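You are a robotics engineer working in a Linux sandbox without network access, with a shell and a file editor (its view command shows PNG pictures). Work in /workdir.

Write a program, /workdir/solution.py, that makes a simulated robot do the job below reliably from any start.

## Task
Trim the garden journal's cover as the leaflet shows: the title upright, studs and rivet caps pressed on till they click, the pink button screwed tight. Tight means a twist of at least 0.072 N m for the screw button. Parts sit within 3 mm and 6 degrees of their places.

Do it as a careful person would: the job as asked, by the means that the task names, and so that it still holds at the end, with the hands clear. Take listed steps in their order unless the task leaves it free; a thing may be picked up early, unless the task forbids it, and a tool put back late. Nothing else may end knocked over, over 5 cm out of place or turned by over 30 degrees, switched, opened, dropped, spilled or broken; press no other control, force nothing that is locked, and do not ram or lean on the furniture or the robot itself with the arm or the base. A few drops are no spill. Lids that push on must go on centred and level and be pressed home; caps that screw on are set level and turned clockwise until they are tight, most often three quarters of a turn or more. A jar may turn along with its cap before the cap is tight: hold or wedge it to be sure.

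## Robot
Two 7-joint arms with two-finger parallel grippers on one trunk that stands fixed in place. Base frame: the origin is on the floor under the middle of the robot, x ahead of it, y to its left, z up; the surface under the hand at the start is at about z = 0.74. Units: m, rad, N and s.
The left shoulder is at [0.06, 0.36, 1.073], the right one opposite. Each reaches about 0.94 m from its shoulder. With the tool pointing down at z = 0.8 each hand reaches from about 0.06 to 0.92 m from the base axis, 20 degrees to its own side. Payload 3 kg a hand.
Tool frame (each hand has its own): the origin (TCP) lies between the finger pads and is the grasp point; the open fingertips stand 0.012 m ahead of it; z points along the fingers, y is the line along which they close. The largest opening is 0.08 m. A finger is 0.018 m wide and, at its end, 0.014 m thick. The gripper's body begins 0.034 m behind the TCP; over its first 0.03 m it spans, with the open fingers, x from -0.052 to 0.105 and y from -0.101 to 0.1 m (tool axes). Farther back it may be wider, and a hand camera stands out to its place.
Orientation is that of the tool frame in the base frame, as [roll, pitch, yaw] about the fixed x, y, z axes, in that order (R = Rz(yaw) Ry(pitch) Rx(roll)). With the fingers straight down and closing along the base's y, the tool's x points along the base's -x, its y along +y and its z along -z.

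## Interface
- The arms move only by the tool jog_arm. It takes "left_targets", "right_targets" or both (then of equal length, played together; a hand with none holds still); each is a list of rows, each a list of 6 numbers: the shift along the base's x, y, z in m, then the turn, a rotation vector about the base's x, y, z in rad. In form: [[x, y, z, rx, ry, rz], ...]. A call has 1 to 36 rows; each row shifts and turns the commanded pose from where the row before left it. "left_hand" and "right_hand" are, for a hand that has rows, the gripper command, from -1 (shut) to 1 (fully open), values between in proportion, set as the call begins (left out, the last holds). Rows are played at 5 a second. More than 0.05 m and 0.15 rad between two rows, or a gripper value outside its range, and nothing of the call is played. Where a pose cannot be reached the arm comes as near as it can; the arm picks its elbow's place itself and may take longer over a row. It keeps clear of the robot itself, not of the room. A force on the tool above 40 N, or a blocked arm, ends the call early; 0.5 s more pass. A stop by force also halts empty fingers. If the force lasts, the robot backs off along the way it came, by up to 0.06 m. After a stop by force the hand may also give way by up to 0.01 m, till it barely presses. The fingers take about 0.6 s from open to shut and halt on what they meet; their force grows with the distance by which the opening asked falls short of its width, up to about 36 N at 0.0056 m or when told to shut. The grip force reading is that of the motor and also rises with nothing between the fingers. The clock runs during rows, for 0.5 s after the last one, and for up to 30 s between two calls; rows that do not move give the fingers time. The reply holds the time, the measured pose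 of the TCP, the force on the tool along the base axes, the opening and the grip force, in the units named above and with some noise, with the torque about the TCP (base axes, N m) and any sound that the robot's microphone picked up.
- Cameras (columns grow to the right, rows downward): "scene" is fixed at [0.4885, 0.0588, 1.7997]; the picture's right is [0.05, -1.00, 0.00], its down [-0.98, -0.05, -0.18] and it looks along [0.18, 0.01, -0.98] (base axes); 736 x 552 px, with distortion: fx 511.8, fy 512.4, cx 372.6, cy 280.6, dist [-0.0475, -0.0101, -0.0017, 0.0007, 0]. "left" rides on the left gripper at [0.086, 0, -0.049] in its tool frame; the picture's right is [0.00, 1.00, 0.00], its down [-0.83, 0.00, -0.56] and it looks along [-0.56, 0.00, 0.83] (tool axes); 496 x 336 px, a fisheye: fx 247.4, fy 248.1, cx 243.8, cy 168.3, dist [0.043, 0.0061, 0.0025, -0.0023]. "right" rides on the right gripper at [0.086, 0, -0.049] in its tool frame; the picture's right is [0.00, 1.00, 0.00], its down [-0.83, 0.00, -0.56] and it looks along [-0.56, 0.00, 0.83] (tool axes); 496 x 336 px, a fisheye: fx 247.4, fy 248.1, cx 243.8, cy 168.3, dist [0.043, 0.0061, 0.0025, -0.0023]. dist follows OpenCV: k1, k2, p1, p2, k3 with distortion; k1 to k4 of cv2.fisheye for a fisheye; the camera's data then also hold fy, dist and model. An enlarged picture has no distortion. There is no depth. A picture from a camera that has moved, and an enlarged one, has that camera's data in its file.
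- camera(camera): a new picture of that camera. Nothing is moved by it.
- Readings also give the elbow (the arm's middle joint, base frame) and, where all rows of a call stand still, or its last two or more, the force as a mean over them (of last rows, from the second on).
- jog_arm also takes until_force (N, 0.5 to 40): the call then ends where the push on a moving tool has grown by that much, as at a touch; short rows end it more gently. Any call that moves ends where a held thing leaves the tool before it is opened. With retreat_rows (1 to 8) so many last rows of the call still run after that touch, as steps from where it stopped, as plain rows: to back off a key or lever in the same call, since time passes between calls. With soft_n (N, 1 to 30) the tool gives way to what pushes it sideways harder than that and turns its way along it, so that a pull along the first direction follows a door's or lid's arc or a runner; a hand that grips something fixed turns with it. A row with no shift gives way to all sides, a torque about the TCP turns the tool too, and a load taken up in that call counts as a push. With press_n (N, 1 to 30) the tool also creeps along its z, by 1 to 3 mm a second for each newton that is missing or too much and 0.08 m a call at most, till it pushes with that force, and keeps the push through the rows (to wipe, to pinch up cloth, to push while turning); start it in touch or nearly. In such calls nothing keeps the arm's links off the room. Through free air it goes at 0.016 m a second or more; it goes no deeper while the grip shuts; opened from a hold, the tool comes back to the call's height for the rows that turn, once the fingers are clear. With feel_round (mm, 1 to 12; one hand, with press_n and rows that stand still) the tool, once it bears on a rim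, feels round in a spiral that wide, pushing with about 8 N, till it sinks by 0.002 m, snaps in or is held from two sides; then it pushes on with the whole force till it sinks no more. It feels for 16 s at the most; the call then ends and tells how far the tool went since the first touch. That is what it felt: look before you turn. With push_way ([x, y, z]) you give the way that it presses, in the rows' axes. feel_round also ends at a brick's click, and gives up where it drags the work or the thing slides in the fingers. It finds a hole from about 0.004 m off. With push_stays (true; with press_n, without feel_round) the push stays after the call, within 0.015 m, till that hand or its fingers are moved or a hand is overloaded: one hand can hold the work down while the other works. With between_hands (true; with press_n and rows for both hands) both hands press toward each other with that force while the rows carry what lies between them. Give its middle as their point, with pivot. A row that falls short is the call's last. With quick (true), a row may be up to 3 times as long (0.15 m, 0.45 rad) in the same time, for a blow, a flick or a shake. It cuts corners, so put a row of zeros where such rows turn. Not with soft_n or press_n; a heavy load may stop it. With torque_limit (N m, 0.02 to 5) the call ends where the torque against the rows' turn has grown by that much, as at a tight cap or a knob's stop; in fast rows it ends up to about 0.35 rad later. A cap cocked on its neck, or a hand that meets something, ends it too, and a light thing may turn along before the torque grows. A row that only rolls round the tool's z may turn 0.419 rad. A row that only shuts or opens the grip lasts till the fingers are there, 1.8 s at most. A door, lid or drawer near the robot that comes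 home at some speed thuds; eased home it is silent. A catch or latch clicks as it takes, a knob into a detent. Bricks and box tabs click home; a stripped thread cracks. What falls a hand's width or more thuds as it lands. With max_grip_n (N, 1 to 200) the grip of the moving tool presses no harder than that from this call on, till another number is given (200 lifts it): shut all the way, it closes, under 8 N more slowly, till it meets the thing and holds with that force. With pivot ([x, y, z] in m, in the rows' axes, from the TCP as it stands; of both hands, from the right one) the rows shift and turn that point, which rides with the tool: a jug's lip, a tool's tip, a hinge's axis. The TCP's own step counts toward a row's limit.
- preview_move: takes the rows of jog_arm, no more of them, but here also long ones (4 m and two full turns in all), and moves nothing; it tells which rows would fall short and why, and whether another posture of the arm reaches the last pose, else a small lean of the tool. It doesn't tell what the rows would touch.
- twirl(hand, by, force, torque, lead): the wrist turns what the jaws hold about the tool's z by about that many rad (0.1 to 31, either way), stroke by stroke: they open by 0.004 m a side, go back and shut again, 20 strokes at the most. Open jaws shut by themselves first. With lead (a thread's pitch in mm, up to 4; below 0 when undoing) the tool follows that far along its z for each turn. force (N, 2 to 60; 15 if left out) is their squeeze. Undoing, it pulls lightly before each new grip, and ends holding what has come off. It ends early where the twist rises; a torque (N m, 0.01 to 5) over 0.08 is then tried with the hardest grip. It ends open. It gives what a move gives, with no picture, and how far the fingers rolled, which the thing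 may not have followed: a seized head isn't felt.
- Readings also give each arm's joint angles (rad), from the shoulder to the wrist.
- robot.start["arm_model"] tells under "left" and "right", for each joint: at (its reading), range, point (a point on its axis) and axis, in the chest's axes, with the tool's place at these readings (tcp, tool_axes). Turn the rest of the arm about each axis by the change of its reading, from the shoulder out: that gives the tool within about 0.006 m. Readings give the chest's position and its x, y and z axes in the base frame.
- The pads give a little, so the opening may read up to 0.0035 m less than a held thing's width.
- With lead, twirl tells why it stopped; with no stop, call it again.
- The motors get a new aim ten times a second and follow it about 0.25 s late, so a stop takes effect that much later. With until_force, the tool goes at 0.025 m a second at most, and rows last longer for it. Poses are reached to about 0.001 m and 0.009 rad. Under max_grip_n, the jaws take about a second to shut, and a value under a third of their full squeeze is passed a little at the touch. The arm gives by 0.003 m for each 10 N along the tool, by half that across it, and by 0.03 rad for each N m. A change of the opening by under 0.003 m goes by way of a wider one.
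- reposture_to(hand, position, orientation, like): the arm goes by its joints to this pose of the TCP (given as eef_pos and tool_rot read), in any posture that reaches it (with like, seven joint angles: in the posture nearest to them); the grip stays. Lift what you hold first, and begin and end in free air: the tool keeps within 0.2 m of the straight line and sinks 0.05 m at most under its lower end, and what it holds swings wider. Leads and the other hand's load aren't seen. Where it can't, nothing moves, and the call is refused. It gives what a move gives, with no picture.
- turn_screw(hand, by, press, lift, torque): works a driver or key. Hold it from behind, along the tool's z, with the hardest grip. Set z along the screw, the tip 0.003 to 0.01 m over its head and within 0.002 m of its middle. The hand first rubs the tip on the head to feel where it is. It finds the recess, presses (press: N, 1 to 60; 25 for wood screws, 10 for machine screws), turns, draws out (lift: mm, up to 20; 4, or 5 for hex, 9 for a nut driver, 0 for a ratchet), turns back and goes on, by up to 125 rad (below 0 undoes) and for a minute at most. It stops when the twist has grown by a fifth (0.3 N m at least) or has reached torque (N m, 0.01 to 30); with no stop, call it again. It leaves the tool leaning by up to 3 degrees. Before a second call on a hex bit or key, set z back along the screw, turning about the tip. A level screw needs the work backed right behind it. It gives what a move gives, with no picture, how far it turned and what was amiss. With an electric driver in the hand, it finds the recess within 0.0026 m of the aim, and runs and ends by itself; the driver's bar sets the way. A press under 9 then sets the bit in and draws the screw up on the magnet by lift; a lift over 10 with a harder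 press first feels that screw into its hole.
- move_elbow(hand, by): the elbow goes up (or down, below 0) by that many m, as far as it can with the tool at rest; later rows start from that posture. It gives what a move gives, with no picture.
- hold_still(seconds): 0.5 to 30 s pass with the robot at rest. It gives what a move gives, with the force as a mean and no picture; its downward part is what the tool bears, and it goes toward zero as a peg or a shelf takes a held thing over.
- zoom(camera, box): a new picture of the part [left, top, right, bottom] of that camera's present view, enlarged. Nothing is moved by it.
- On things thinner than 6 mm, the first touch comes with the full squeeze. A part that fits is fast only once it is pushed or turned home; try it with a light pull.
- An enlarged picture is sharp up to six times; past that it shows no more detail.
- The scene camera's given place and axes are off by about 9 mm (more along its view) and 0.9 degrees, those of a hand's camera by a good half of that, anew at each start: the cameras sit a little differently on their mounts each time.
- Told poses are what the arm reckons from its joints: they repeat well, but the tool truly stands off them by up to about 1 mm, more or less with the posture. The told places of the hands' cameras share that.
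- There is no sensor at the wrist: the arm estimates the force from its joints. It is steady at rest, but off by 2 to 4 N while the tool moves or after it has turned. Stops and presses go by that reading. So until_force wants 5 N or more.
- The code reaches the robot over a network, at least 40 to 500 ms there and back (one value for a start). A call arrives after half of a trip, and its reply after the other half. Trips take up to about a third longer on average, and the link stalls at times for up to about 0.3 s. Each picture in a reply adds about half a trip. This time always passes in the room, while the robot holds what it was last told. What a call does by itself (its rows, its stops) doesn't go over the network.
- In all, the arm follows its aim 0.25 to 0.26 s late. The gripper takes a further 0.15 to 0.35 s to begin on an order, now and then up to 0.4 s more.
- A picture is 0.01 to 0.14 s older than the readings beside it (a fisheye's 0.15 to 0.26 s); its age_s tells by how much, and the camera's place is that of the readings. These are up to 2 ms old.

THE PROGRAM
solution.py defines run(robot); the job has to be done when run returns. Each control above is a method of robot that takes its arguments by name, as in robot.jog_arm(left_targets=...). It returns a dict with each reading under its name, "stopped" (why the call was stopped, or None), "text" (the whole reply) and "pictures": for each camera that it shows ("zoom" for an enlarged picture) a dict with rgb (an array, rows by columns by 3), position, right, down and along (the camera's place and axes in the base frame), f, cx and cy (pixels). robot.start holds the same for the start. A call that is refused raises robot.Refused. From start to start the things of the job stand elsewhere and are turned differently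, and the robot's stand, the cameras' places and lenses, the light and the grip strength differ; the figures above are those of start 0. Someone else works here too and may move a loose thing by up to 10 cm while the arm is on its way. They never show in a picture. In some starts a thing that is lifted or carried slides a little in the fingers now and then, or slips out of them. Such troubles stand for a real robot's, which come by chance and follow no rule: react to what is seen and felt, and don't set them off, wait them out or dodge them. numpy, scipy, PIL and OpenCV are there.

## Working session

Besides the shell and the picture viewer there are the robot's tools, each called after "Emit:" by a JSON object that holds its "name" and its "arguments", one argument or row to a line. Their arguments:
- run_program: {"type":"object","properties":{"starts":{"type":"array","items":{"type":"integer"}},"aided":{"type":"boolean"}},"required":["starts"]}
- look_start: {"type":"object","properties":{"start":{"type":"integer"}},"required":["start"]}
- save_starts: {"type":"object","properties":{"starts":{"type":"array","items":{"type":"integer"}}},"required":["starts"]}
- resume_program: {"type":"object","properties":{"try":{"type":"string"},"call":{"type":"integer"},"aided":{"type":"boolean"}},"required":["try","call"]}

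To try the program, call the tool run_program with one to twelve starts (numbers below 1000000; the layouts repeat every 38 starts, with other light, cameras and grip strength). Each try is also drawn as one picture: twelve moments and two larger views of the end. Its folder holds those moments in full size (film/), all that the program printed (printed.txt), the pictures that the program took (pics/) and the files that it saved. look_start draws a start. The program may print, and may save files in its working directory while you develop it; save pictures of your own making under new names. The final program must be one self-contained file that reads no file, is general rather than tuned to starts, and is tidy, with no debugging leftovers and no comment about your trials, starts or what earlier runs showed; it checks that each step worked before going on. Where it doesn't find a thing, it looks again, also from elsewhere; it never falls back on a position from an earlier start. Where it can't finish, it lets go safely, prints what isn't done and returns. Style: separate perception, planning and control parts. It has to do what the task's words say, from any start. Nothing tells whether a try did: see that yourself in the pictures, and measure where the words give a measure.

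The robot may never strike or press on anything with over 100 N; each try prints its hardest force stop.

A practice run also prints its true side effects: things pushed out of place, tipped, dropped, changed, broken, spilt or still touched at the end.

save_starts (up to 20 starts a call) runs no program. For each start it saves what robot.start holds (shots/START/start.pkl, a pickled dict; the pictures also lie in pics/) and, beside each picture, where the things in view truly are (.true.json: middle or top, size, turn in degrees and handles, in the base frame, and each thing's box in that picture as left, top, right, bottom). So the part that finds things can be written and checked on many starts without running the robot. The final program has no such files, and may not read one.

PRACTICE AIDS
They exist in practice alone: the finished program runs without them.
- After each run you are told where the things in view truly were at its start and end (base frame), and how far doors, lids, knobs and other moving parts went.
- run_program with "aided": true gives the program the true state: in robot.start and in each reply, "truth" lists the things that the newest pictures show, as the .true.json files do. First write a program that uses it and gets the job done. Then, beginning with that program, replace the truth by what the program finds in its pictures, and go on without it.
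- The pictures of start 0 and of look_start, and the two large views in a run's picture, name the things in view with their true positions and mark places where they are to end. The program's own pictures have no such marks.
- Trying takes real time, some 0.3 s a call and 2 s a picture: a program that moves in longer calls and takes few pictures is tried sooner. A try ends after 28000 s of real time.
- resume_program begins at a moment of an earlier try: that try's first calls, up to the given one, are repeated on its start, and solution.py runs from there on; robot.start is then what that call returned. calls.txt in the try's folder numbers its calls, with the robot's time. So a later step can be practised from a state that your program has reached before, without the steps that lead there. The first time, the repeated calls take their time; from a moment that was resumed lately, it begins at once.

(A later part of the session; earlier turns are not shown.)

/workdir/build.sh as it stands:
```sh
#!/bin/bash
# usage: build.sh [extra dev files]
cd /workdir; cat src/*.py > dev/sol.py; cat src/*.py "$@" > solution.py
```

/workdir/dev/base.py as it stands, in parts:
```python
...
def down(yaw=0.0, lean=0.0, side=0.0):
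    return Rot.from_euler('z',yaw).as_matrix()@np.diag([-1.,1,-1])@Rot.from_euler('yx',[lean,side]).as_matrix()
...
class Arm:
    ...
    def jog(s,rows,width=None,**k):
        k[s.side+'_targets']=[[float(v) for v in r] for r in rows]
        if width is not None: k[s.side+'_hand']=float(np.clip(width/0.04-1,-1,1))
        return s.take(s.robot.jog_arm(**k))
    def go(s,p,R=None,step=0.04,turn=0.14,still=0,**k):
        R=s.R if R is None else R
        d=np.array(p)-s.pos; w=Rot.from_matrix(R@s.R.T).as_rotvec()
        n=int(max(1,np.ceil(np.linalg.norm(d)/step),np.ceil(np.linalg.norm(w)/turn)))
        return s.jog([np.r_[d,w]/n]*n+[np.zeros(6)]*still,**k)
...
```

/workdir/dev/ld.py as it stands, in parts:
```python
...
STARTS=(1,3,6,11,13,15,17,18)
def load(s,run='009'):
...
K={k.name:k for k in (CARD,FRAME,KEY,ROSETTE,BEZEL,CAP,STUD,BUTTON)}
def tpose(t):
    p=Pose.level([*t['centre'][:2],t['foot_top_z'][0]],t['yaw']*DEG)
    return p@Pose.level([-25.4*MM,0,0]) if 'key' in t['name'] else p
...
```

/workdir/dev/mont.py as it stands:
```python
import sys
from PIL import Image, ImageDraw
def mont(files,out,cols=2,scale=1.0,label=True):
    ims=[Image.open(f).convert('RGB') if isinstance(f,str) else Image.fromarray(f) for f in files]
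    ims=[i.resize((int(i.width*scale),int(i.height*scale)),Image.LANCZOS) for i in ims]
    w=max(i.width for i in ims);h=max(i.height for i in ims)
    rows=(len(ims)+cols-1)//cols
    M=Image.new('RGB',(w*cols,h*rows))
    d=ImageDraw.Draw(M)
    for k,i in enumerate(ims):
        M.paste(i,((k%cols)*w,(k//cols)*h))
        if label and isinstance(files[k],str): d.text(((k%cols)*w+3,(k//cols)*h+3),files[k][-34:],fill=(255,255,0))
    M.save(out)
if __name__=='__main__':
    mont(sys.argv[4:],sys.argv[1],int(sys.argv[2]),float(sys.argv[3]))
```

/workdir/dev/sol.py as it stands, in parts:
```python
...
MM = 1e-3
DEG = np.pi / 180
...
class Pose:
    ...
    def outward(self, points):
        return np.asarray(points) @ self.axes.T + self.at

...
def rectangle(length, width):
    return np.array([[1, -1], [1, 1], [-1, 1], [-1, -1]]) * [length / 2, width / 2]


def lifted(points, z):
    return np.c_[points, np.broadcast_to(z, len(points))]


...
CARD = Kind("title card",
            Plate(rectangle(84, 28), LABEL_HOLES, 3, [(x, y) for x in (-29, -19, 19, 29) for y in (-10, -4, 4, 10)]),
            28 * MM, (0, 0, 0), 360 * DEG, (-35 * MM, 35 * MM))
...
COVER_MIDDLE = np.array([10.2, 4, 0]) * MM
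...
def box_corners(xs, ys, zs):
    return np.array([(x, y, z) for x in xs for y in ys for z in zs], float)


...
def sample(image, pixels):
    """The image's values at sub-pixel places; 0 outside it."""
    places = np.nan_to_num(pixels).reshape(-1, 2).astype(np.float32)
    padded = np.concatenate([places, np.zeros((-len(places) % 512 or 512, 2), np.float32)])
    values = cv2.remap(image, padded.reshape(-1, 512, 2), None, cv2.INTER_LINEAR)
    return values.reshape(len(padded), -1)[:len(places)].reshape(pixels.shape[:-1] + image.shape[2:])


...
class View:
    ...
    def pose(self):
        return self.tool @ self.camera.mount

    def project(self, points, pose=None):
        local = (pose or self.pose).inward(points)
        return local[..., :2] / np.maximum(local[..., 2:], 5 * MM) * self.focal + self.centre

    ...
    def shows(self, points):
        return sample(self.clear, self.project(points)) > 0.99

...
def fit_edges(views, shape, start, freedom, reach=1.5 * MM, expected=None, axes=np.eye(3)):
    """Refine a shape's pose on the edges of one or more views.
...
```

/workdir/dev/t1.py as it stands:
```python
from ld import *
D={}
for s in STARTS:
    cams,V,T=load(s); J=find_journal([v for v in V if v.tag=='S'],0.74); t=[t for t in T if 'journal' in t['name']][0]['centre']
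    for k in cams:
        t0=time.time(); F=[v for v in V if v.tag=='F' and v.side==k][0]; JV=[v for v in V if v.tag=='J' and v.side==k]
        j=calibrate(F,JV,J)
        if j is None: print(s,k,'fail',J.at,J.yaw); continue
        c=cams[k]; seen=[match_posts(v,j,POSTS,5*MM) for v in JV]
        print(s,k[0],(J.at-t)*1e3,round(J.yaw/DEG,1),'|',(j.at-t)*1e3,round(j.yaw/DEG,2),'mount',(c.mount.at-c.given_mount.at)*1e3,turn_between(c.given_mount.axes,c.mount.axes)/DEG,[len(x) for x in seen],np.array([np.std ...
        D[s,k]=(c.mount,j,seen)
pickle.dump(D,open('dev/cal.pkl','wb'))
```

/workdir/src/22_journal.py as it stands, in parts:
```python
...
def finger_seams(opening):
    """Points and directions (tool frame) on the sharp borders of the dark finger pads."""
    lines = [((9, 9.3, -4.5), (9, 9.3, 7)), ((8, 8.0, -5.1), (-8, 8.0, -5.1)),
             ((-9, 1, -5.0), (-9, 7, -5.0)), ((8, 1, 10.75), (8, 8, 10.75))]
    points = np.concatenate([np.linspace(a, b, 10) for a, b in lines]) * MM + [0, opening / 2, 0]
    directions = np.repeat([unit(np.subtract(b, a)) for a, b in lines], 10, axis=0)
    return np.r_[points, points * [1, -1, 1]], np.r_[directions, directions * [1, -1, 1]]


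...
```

View /workdir/v/m.png

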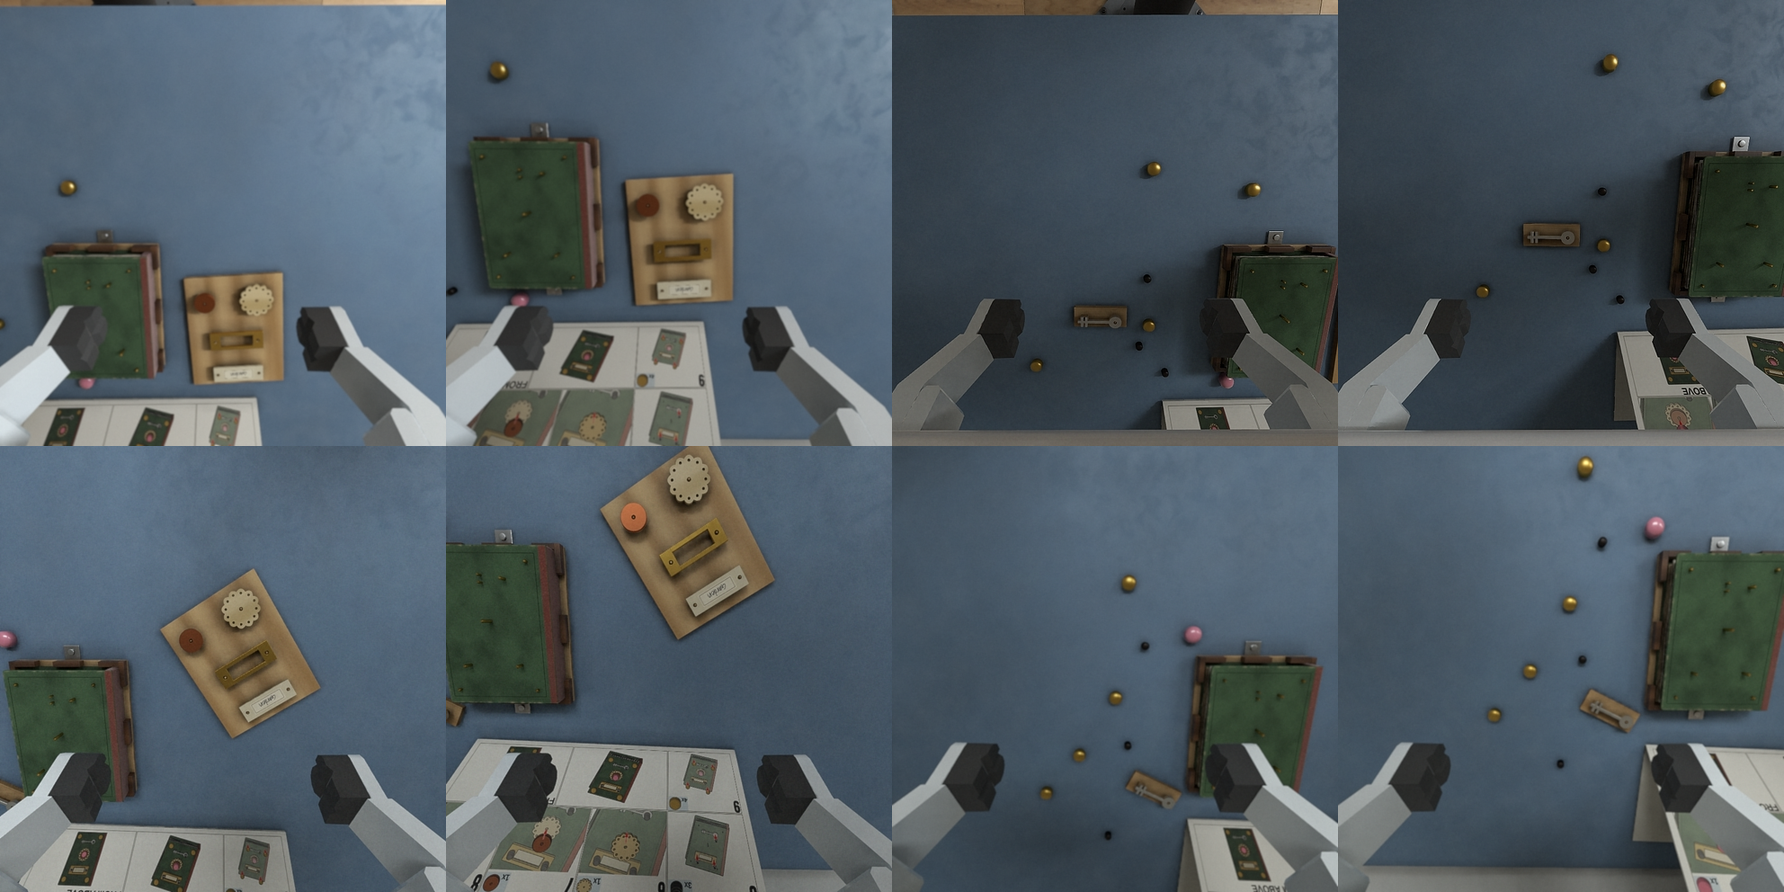

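```bash
cd /workdir && python3 - <<'E'
import re
p='src/22_journal.py'; s=open(p).read()
s=s.replace('''[((9, 9.3, -4.5), (9, 9.3, 7)), ((8, 8.0, -5.1), (-8, 8.0, -5.1)),
             ((-9, 1, -5.0), (-9, 7, -5.0)), ((8, 1, 10.75), (8, 8, 10.75))]''','''[((9, 9.41, -4.5), (9, 9.41, 7)), ((8, 8.37, -5.2), (-8, 8.37, -5.2)),
             ((-9, 1, -5.14), (-9, 7, -5.29)), ((8, 1, 10.43), (8, 8, 10.6))]''')
open(p,'w').write(s)
E
./build.sh; python3 dev/t1.py | cut -c1-150 | head -6; grep -h -E "rosette|bezel" runs/013_start204/out.txt; python3 - <<'E'
import sys; sys.path.insert(0,'dev')
from ld import *
for s,name,p0 in ((318,'stud',(0.606,-0.032)),(394,'stud',(0.634,-0.179))):
    L=pickle.load(open(f'runs/013_start{s}/log.pkl','rb'))
    print([(i,l['tag'][:3],[t['centre'][:2] for t in l['truth'] if name in t['name'] and np.hypot(*np.subtract(t['centre'][:2],p0))<.08]) for i,l in enumerate(L) if any(name in t['name'] and np.hypot(*np.subtract(t['centre'][:2],p0))<.08 for t in l['truth'])])
D=pickle.load(open('dev/cal.pkl','rb'))
s=3; cams,V,T=load(s); ims=[]
for k in cams: cams[k].mount=D[s,k][0]
for v in [v for v in V if v.tag=='J'][1:9]:
    j=D[s,v.side][1]; im=v.rgb.copy(); im=np.clip(im*1.6,0,255).astype(np.uint8)
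    for (a,b,z,c) in ((208,152,0,(255,255,0)),(232,176,-42,(255,0,0)),(232,176,-12,(0,255,255)),(282,26,-42,(255,0,255))):
        P=v.project(j.outward(lifted(rectangle(a,b),z)*MM+COVER_MIDDLE)); cv2.polylines(im,[np.round(P).astype(np.int32)],True,c,1)
    ims.append(im)
mont(ims,'v/m.png',4,1)
print([t for t in T if t['name'].split()[-1] in('journal','leaflet','rest','board')][:4])
E
```

```text
1 l [-12.53  -0.01   7.7 ] 0.1 | [-9.91 -3.76  8.61] 0.11 mount [ 3.83 -0.53 -4.76] [ 0.38  0.29 -0.07] [10, 10, 10, 10, 10] [0.2  0.2  0.19 0.36 0.34
1 r [-12.53  -0.01   7.7 ] 0.1 | [-10.08  -3.92   8.18] -0.06 mount [-5.93 -1.39  9.15] [ 0.01 -0.19  0.68] [10, 9, 10, 9, 10] [0.23 0.31 0.69 0.46 0.
3 l [-11.47 -11.15   7.7 ] -0.1 | [-10.    -3.79   8.66] 0.06 mount [0.18 5.6  1.87] [ 0.05 -0.44 -0.12] [10, 9, 10, 10, 10] [0.19 0.23 0.22 0.2  0.29
3 r [-11.47 -11.15   7.7 ] -0.1 | [-10.03  -3.52   8.48] 0.05 mount [ 4.7  -2.3  -6.06] [-0.19 -0.13 -0.05] [10, 10, 10, 10, 10] [0.21 0.3  0.27 0.27 
6 l [-7.12 -2.86  7.7 ] 0.5 | [-10.07  -3.6    8.38] -0.02 mount [ 0.06 -3.14  6.48] [-0.36 -0.36  0.12] [10, 10, 10, 10, 10] [0.47 0.25 0.26 0.24 0.2
6 r [-7.12 -2.86  7.7 ] 0.5 | [-10.1   -4.04   7.43] -0.1 mount [ 7.09 -2.58 -6.12] [-0.19 -0.26 -0.37] [9, 10, 10, 10, 10] [0.18 0.18 0.29 0.15 0.29]
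   truth rosette lifted [0.621  0.3919 0.84  ] 0.0529 [([0.621, 0.393, 0.833], -87.0, 0)]
   truth rosette over [0.6802 0.146  0.8115] 0.0523 [([0.68, 0.146, 0.804], -100.0, 0)]
   truth bezel lifted [0.6249 0.3087 0.8398] 0.033 [([0.625, 0.309, 0.832], -88.0, 2)]
   truth bezel over [0.6803 0.1458 0.8136] 0.0328 [([0.68, 0.145, 0.806], -97.0, 1)]
[(0, 'S', [[0.606, -0.032]]), (1, 'S', [[0.606, -0.032]]), (2, 'car', [[0.606, -0.032]]), (3, 'car', [[0.606, -0.032]]), (4, 'fra', [[0.606, -0.032]]), (5, 'fra', [[0.606, -0.032]]), (6, 'key', [[0.606, -0.032]]), (7, 'key', [[0.606, -0.032]]), (8, 'ros', [[0.606, -0.032]]), (9, 'ros', [[0.606, -0.032]]), (10, 'bez', [[0.606, -0.032]]), (11, 'bez', [[0.606, -0.032]]), (12, 'cap', [[0.606, -0.032]]), (13, 'cap', [[0.606, -0.032]]), (14, 'but', [[0.606, -0.032]]), (15, 'but', [[0.606, -0.032]]), (16, 'stu', [[0.606, -0.032]]), (17, 'stu', [[0.606, -0.032]]), (18, 'stu', [[0.606, -0.032]]), (19, 'stu', [[0.606, -0.032]]), (20, 'stu', [[0.543, -0.039]]), (21, 'stu', [[0.543, -0.039]]), (22, 'stu', [[0.543, -0.039]]), (23, 'S', [[0.543, -0.039]])]
[(0, 'S', [[0.634, -0.179]]), (1, 'S', [[0.634, -0.179]]), (2, 'car', [[0.634, -0.179]]), (3, 'car', [[0.634, -0.179]]), (4, 'fra', [[0.634, -0.179]]), (5, 'fra', [[0.634, -0.179]]), (6, 'key', [[0.634, -0.179]]), (7, 'key', [[0.634, -0.179]]), (8, 'ros', [[0.634, -0.179]]), (9, 'ros', [[0.634, -0.179]]), (10, 'bez', [[0.634, -0.179]]), (11, 'bez', [[0.634, -0.179]]), (12, 'cap', [[0.634, -0.179]]), (13, 'cap', [[0.634, -0.179]]), (14, 'but', [[0.634, -0.179]]), (15, 'but', [[0.634, -0.179]]), (16, 'stu', [[0.634, -0.179]]), (17, 'stu', [[0.634, -0.179]]), (18, 'stu', [[0.634, -0.179]]), (19, 'stu', [[0.634, -0.179]]), (20, 'stu', [[0.634, -0.179]]), (21, 'stu', [[0.634, -0.179]]), (22, 'stu',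 [[0.576, -0.191]]), (23, 'S', [[0.576, -0.191]])]
[{'name': 'peg board', 'centre': [0.783, 0.31, 0.751], 'size': [0.16, 0.205, 0.022], 'yaw': -86.0, 'tilt': 0, 'foot_top_z': [0.74, 0.762]}, {'name': 'garden journal', 'centre': [0.74, 0.1, 0.774], 'size': [0.152, 0.208, 0.052], 'yaw': -90.0, 'tilt': 0, 'foot_top_z': [0.748, 0.799]}, {'name': 'charm rest', 'centre': [0.755, -0.184, 0.751], 'size': [0.09, 0.036, 0.022], 'yaw': -91.0, 'tilt': 0, 'foot_top_z': [0.74, 0.762]}, {'name': 'leaflet', 'centre': [1.022, 0.142, 0.873], 'size': [0.42, 0.193, 0.265], 'yaw': -89.0, 'tilt': 0, 'foot_top_z': [0.74, 1.005]}]
```

View /workdir/v/m.png

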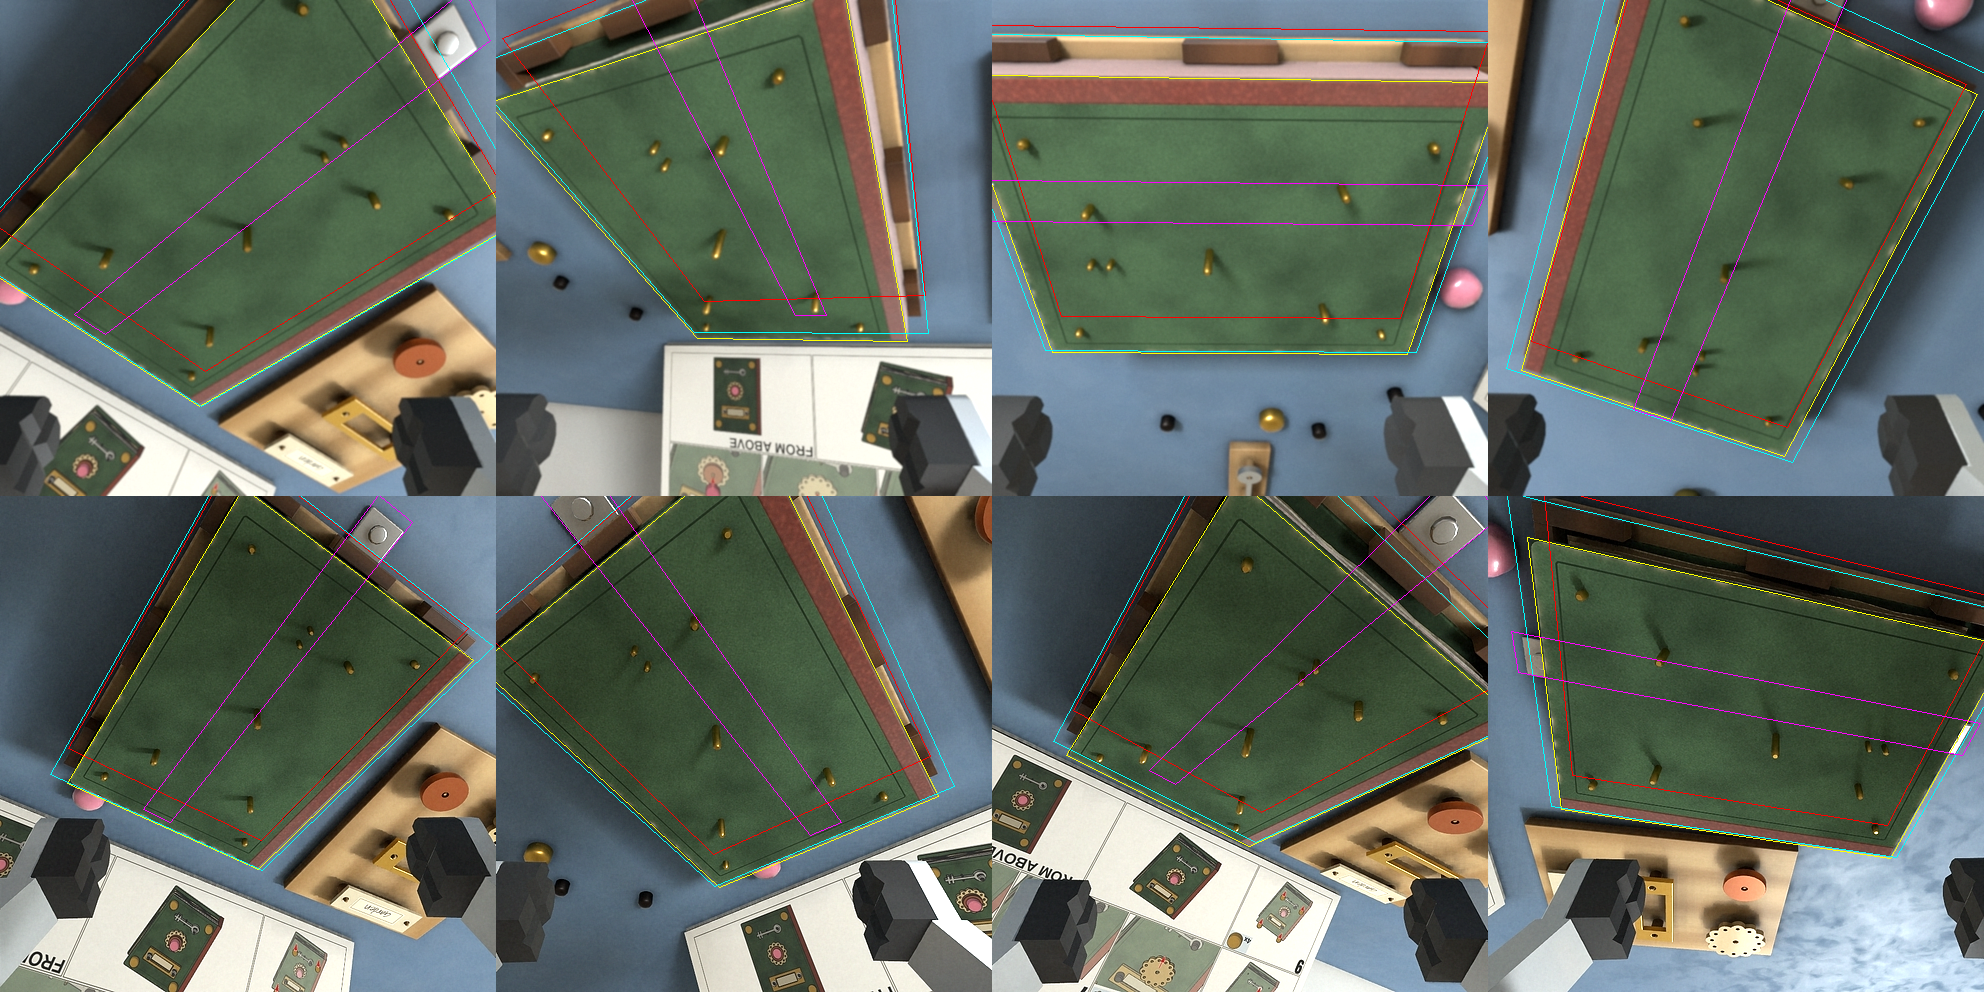

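```bash
cd /workdir && python3 - <<'E'
import sys; sys.path.insert(0,'dev')
from ld import *
D=pickle.load(open('dev/cal.pkl','rb')); ims=[]; C={}; inks=[]
for s in STARTS:
    cams,V,T=load(s)
    for k in cams: cams[k].mount=D[s,k][0]
    v=[v for v in V if v.tag=='title card'][0]
    f=fit_edges([v],CARD.shape,tpose(v.l['thing']),np.array([3*MM,3*MM,1e-6,1e-6,1e-6,3*DEG]))
    g=np.stack(np.meshgrid(np.arange(-44,44,.2),np.arange(15,-15,-.2)),-1); px=v.project(f.pose.outward(np.dstack([g,np.full(g.shape[:2],3)])*MM))
    ims.append(sample(v.rgb,px)); inks.append(sample(v.tones,px)[...,0])
    for v in V:
        if v.tag not in 'SJ': continue
        col=v.colour
        for t in T:
            n=t['name']
            if n in K: P=tpose(t).outward(K[n].shape.face)
            elif 'board' in n: P=tpose(t).outward(box_corners((-70,70),range(-20,90,10),(8,))*MM)
            elif 'rest' in n: P=tpose(t).outward(box_corners(range(-10,10,3),(-14,14),(8,))*MM)
            elif 'leaflet' in n: P=tpose(t).outward(box_corners(range(-200,201,20),(-93,),(8,))*MM)
            else: P=D[s,v.side][1].outward(box_corners((-30,30),(-50,-30,50),(0,))*MM)
            if v.shows(P).mean()>(.9 if n in K else .3): c=sample(col,v.project(P[v.shows(P)])); C.setdefault(n,[]).append(np.r_[np.median(c,0),np.median(abs(c-np.median(c,0)),0)*1.5])
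for n,c in C.items(): c=np.array(c); print(n,len(c),*np.percentile(c[:,:3],[3,50,97],axis=0),np.median(c[:,3:],0))
m=np.mean(inks,0); m=np.clip((m-np.median(m))*400+230,0,255).astype(np.uint8); ims.append(np.dstack([m]*3)); np.save('dev/inks.npy',inks)
mont(ims,'v/m.png',3,1)
E
```

```text
title card 24 [0.34 0.2  0.37] [0.41 0.21 0.39] [0.76 0.22 0.41] [0.02 0.   0.01]
label frame 19 [-0.5   0.33  0.78] [-0.34  0.41  1.07] [0.45 0.44 1.12] [0.04 0.01 0.03]
lace rosette 18 [0.18 0.22 0.38] [0.29 0.28 0.56] [0.81 0.29 0.59] [0.08 0.02 0.06]
copper bezel 28 [-0.78  0.47  0.54] [-0.41  0.71  0.93] [0.59 0.77 1.06] [0.02 0.01 0.01]
corner stud 109 [-0.58  0.33  0.92] [-0.28  0.37  1.01] [-0.05  0.42  1.13] [0.14 0.05 0.17]
rivet cap 115 [-1.51  0.06  0.16] [-1.17  0.21  0.28] [-0.74  0.28  0.41] [0.25 0.06 0.07]
screw button 48 [-0.28  0.03  0.29] [0.22 0.57 0.32] [0.37 0.6  0.39] [0.11 0.04 0.02]
garden journal 110 [-0.72 -0.09  0.38] [-0.51 -0.08  0.39] [-0.37 -0.07  0.41] [0.07 0.01 0.01]
peg board 39 [-0.12  0.33  0.56] [0.05 0.37 0.67] [0.38 0.38 0.7 ] [0.03 0.01 0.02]
leaflet 76 [0.11 0.17 0.26] [0.37 0.18 0.27] [0.68 0.19 0.3 ] [0.05 0.   0.01]
key charm 27 [-0.07  0.16  0.26] [0.04 0.19 0.32] [0.21 0.23 0.37] [0.01 0.01 0.01]
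charm rest 34 [-0.38  0.27  0.47] [-0.18  0.36  0.63] [0.06 0.39 0.7 ] [0.15 0.02 0.05]
```

View /workdir/v/m.png

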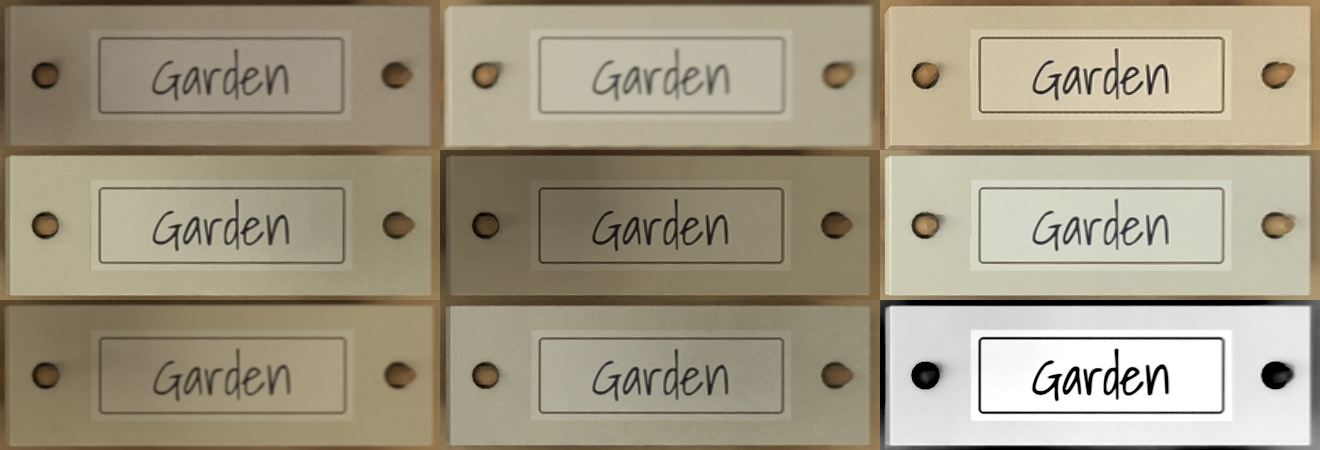

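```bash
cd /workdir && cat > dev/e10.py <<'E'
def reach(A,p,R):
    S=np.array([0.06,0.36 if A.side=='left' else -0.36,1.073]); d=np.array(p)-0.207*R[:,2]-S; a=d@R[:,2]
    return np.hypot(a,np.linalg.norm(d-a*R[:,2])-0.088)
def run(robot):
    np.set_printoptions(precision=2,suppress=True,linewidth=200)
    A=Arm(robot,'right'); az=-0.1; u=np.array([np.cos(az),np.sin(az),0])
    def at(st,z,R):
        p=np.array([0.06,-0.36,z])+0.6*u
        while reach(A,p,R)<st: p+=0.0002*u
        return p
    A.go([0.7,-0.42,0.85],down(az+np.pi/2),width=0.02); A.go([0.7,-0.42,0.85],down(az+np.pi))
    for lean in (0,20,35,45):
        R=down(az+np.pi,np.radians(lean))
        for st in (0.69,0.708,0.712,0.715,0.717,0.719,0.725):
            p=at(st,0.775,R); c=A.r['clock']; A.go(p,R,still=2)
            print(lean,st,'err',(A.pos-p)*1e3,np.degrees(Rot.from_matrix(A.R@R.T).as_rotvec()),round(reach(A,A.pos,A.R),4),'q',A.q[3:6],'F',A.F,'out' if 'out of reach' in A.r['text'] else '',round(A.r['clock']-c,1))
        for k in range(2): A.go(at(0.69,0.765,R),R,still=2)
        A.go(A.pos-[0,0,0.02],step=0.001,until_force=7); A.jog([np.zeros(6)]*3); print('touch',A.pos*1e3,A.F)
        A.go(at(0.69,0.775,R),R)
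    print(robot.preview_move(right_targets=[[0.05,0,0,0,0,0]])['text'][-600:])
E
cat dev/base.py dev/e10.py > solution.py
```

```text
(no output)
```

Emit:
{"name": "run_program", "arguments": {
  "starts": [14],
  "aided": true
}}

```text
start 14: the program ran to its end; ended at 87 s after 51 calls; force stops 0; side effects: none; picture: runs/014_start14/film.png
truly, at the start (base frame, m): title card middle [0.76, 0.363, 0.758], turned -87.0 degrees; label frame middle [0.695, 0.36, 0.759], turned -87.0 degrees; lace rosette middle [0.621, 0.392, 0.759], turned -87.0 degrees; copper bezel middle [0.625, 0.309, 0.76], turned -87.0 degrees; key charm middle [0.693, -0.019, 0.759], turned -67.0 degrees; corner stud middle [0.481, 0.143, 0.746], turned -163.0 degrees; corner stud middle [0.508, 0.04, 0.746], turned -130.0 degrees; corner stud middle [0.606, -0.032, 0.746], turned 86.0 degrees; corner stud middle [0.634, -0.179, 0.746], turned -28.0 degrees; rivet cap middle [0.55, 0.057, 0.745], turned 83.0 degrees; rivet cap middle [0.587, -0.267, 0.745], turned 28.0 degrees; rivet cap middle [0.738, -0.128, 0.745], turned 16.0 degrees; screw button middle [0.571, -0.084, 0.748], turned -139.0 degrees; peg board middle [0.687, 0.36, 0.751], turned -87.0 degrees; charm rest middle [0.693, -0.019, 0.751], turned -67.0 degrees; garden journal middle [0.69, 0.15, 0.774], turned -90.0 degrees
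truly, at the end (base frame, m): title card middle [0.76, 0.363, 0.758], turned -87.0 degrees; label frame middle [0.695, 0.36, 0.759], turned -87.0 degrees; lace rosette middle [0.621, 0.392, 0.759], turned -87.0 degrees; copper bezel middle [0.625, 0.309, 0.76], turned -87.0 degrees; key charm middle [0.693, -0.019, 0.759], turned -67.0 degrees; corner stud middle [0.481, 0.143, 0.746], turned -163.0 degrees; corner stud middle [0.508, 0.04, 0.746], turned -130.0 degrees; corner stud middle [0.606, -0.032, 0.746], turned 86.0 degrees; corner stud middle [0.634, -0.179, 0.746], turned -28.0 degrees; rivet cap middle [0.55, 0.057, 0.745], turned 83.0 degrees; rivet cap middle [0.587, -0.267, 0.745], turned 28.0 degrees; rivet cap middle [0.738, -0.128, 0.745], turned 16.0 degrees; screw button middle [0.571, -0.084, 0.748], turned -139.0 degrees; peg board middle [0.687, 0.36, 0.751], turned -87.0 degrees; garden journal middle [0.69, 0.15, 0.774], turned -90.0 degrees
0 0.69 err [-0.15 -0.08 -0.3 ] [ 0.07 -0.12 -0.03] 0.6898 q [ 1.03 -0.37  0.58] F [-0.9  0.5  0. ]  1.9
20 0.708 err [ 0.04 -0.36  0.7 ] [ 0.07 -0.12 -0.03] 0.7077 q [ 0.82 -0.35  0.68] F [-0.8  2.1 -0.5]  1.4
20 0.712 err [ 0.06 -0.04 -0.2 ] [ 0.07 -0.12  0.03] 0.712 q [ 0.74 -0.35  0.71] F [ 0.6  1.6 -1.2]  1.5
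20 0.715 err [-0.62  0.16  0.1 ] [ 0.07 -0.12 -0.03] 0.7142 q [ 0.7  -0.34  0.73] F [0.5 2.2 0.2]  1.4
20 0.717 err [ 0.39 -0.24  0.1 ] [0.01 0.29 0.05] 0.7181 q [ 0.56 -0.33  0.8 ] F [-0.3  2.1  0.9]  1.5
20 0.719 err [-0.   -0.24 -0.2 ] [-0.2  -0.09  0.04] 0.7188 q [ 0.5  -0.32  0.82] F [ 0.7  0.5 -1.9]  1.5
20 0.725 err [-6.27  0.58 -0.4 ] [-0.1  -0.1   0.08] 0.7187 q [ 0.52 -0.33  0.81] F [-0.1  0.2 -0.7] out 1.0
touch [ 883.9 -443.   754.5] [-1.  -0.8 -0.6]
35 0.69 err [ 0.28 -0.1  -0.1 ] [-0.08 -0.    0.18] 0.6905 q [ 1.01 -0.5   0.27] F [-1.1 -1.2 -1.7]  1.7
35 0.708 err [-0.12  0.05 -0.3 ] [-0.01  0.11 -0.19] 0.7082 q [ 0.8  -0.47  0.37] F [ 0.5 -0.8 -0.7]  1.4
35 0.712 err [0.4  0.05 0.2 ] [-0.01  0.11 -0.3 ] 0.7125 q [ 0.72 -0.46  0.4 ] F [ 0.6  1.  -1.6]  1.4
35 0.715 err [-0.69 -0.53 -0.4 ] [-0.02  0.11  0.32] 0.7147 q [ 0.66 -0.45  0.43] F [-0.4 -0.4 -1.8]  1.5
35 0.717 err [-0.08  0.37  0.7 ] [-0.21 -0.39 -0.12] 0.7163 q [ 0.62 -0.45  0.44] F [-0.8  0.8 -0.7]  1.5
35 0.719 err [-0.47  0.09  0.5 ] [ 0.23  0.08 -0.02] 0.7187 q [ 0.41 -0.37  0.53] F [ 0.9 -0.4  0. ]  1.6
35 0.725 err [-6.24  0.69  0.4 ] [ 0.23  0.08 -0.02] 0.719 q [ 0.45 -0.38  0.52] F [ 0.3 -0.6 -1.6] out 1.0
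touch [ 911.  -445.2  755.1] [-0.1  0.5 -2.2]
45 0.69 err [ 0.92 -0.76  1.5 ] [-0.11 -0.08  0.01] 0.6906 q [ 0.95 -0.85  0.09] F [-0.2  0.4  1. ]  1.7
45 0.708 err [-0.49  0.81  0.  ] [-0.15 -0.02 -0.03] 0.7075 q [ 0.75 -0.8   0.19] F [-0.6 -0.1  3.5]  1.5
45 0.712 err [ 0.34 -0.47  0.  ] [ 0.23 -0.    0.05] 0.7124 q [ 0.67 -0.77  0.22] F [1.1 1.6 0.3]  1.4
45 0.715 err [ 0.25 -0.15  0.2 ] [ 0.14 -0.11  0.09] 0.7153 q [ 0.6  -0.74  0.25] F [-1.4  2.1  1.3]  1.4
45 0.717 err [-0.44 -0.05  0.3 ] [-0.26  0.11  0.08] 0.7166 q [ 0.55 -0.73  0.28] F [-1.1 -0.7  0.2]  1.4
45 0.719 err [-0.33  0.57  0.2 ] [ 0.2  -0.23 -0.35] 0.7186 q [ 0.44 -0.48  0.3 ] F [ 0.   0.8 -1.1]  1.5
45 0.725 err [-6.5   1.19  0.3 ] [ 0.2  -0.23 -0.35] 0.7186 q [ 0.44 -0.48  0.3 ] F [-0.1  0.8 -0.9] out 1.0
touch [ 917.3 -446.   754.9] [ 0.5  0.6 -0.1]
right hand would fall short: row 1 (row 1: the arm is stretched; short by 0.021 m and 0.0 rad; no clear posture reaches the last pose from here)
```

```bash
cd /workdir && head -8 runs/014_start14/printed.txt; python3 - <<'E'
import pickle
st=pickle.load(open('shots/14/start.pkl','rb'))
m=st['arm_model']; print(m.keys())
for k,v in m['left'].items():
    if isinstance(v,list) and isinstance(v[0],dict):
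        for j in v: print(j)
    else: print(k,v)
print([ (pickle.load(open(f'shots/{s}/start.pkl','rb'))['chest position'],pickle.load(open(f'shots/{s}/start.pkl','rb'))['chest axes'][0]) for s in range(0,20,4)])
E
```

```text
0 0.69 err [-0.04 -0.43  0.4 ] [-0.09  0.01 -0.4 ] 0.69 q [ 1.03 -0.25  0.98] F [-1.   2.2 -1.2]  2.1
0 0.708 err [-0.65  0.09  0.2 ] [ 0.35 -0.27  0.  ] 0.7066 q [ 0.84 -0.24  1.07] F [-3.2  3.  -2. ]  1.5
0 0.712 err [ 0.57 -0.01 -0.6 ] [-0.09  0.01  0.06] 0.7127 q [ 0.73 -0.24  1.12] F [-1.6  2.1 -1.4]  1.4
0 0.715 err [0.08 0.09 0.6 ] [-0.09  0.01  0.06] 0.715 q [ 0.69 -0.24  1.14] F [-2.8  1.2 -1.9]  1.4
0 0.717 err [-0.51 -0.29  0.  ] [-0.09  0.01  0.06] 0.7167 q [ 0.63 -0.24  1.16] F [-2.5  3.5 -0.3]  1.5
0 0.719 err [-0.1   1.01 -0.4 ] [-0.02  0.12 -0.34] 0.7194 q [ 0.43 -0.23  1.25] F [-3.   2.2 -1.6]  1.4
0 0.725 err [-6.27  1.61 -0.4 ] [-0.03  0.   -0.34] 0.7188 q [ 0.41 -0.22  1.26] F [-3.   1.2 -2.1] out 1.1
touch [ 826.2 -436.5  752.4] [ 0.4  0.  -1.4]
dict_keys(['left', 'right'])
at [-0.17837, -0.14451, 0.0096, 2.33857, 0.00175, 0.94754, -0.17]
range [[-2.86234, 2.86234], [-1.72788, 1.72788], [-2.86234, 2.86234], [0.10472, 3.03687], [-2.86234, 2.86234], [-0.57596, 3.12414], [-3.64774, 2.07694]]
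point [[0.06, 0.36, 0.0], [0.06, 0.36, 0.0], [0.0152, 0.3519, 0.3127], [0.0957, 0.3656, 0.3246], [0.4505, 0.4263, 0.1674], [0.4505, 0.4263, 0.1674], [0.5373, 0.4412, 0.0604]]
axis [[0.0, 0.0, -1.0], [-0.1774, 0.9841, 0.0], [0.1416, 0.0255, -0.9896], [-0.1679, 0.9858, 0.0014], [-0.8003, -0.1372, 0.5837], [-0.169, 0.9856, -0.0001], [0.0, 0.0001, 1.0]]
slides [False, False, False, False, False, False, False]
tcp [0.5373, 0.4412, -0.0396]
tool_axes [[-1.0, 0.0002, 0.0], [0.0002, 1.0, -0.0001], [0.0, -0.0001, -1.0]]
[([0.0, -0.0002, 1.0731], [1.0, 0.0004, 0.0]), ([-0.0002, -0.0002, 1.0731], [1.0, 0.0004, 0.0]), ([0.0, -0.0, 1.0729], [1.0, 0.0004, 0.0]), ([0.0001, -0.0001, 1.0729], [1.0, 0.0004, 0.0]), ([0.0002, 0.0001, 1.073], [1.0, 0.0004, 0.0])]
```

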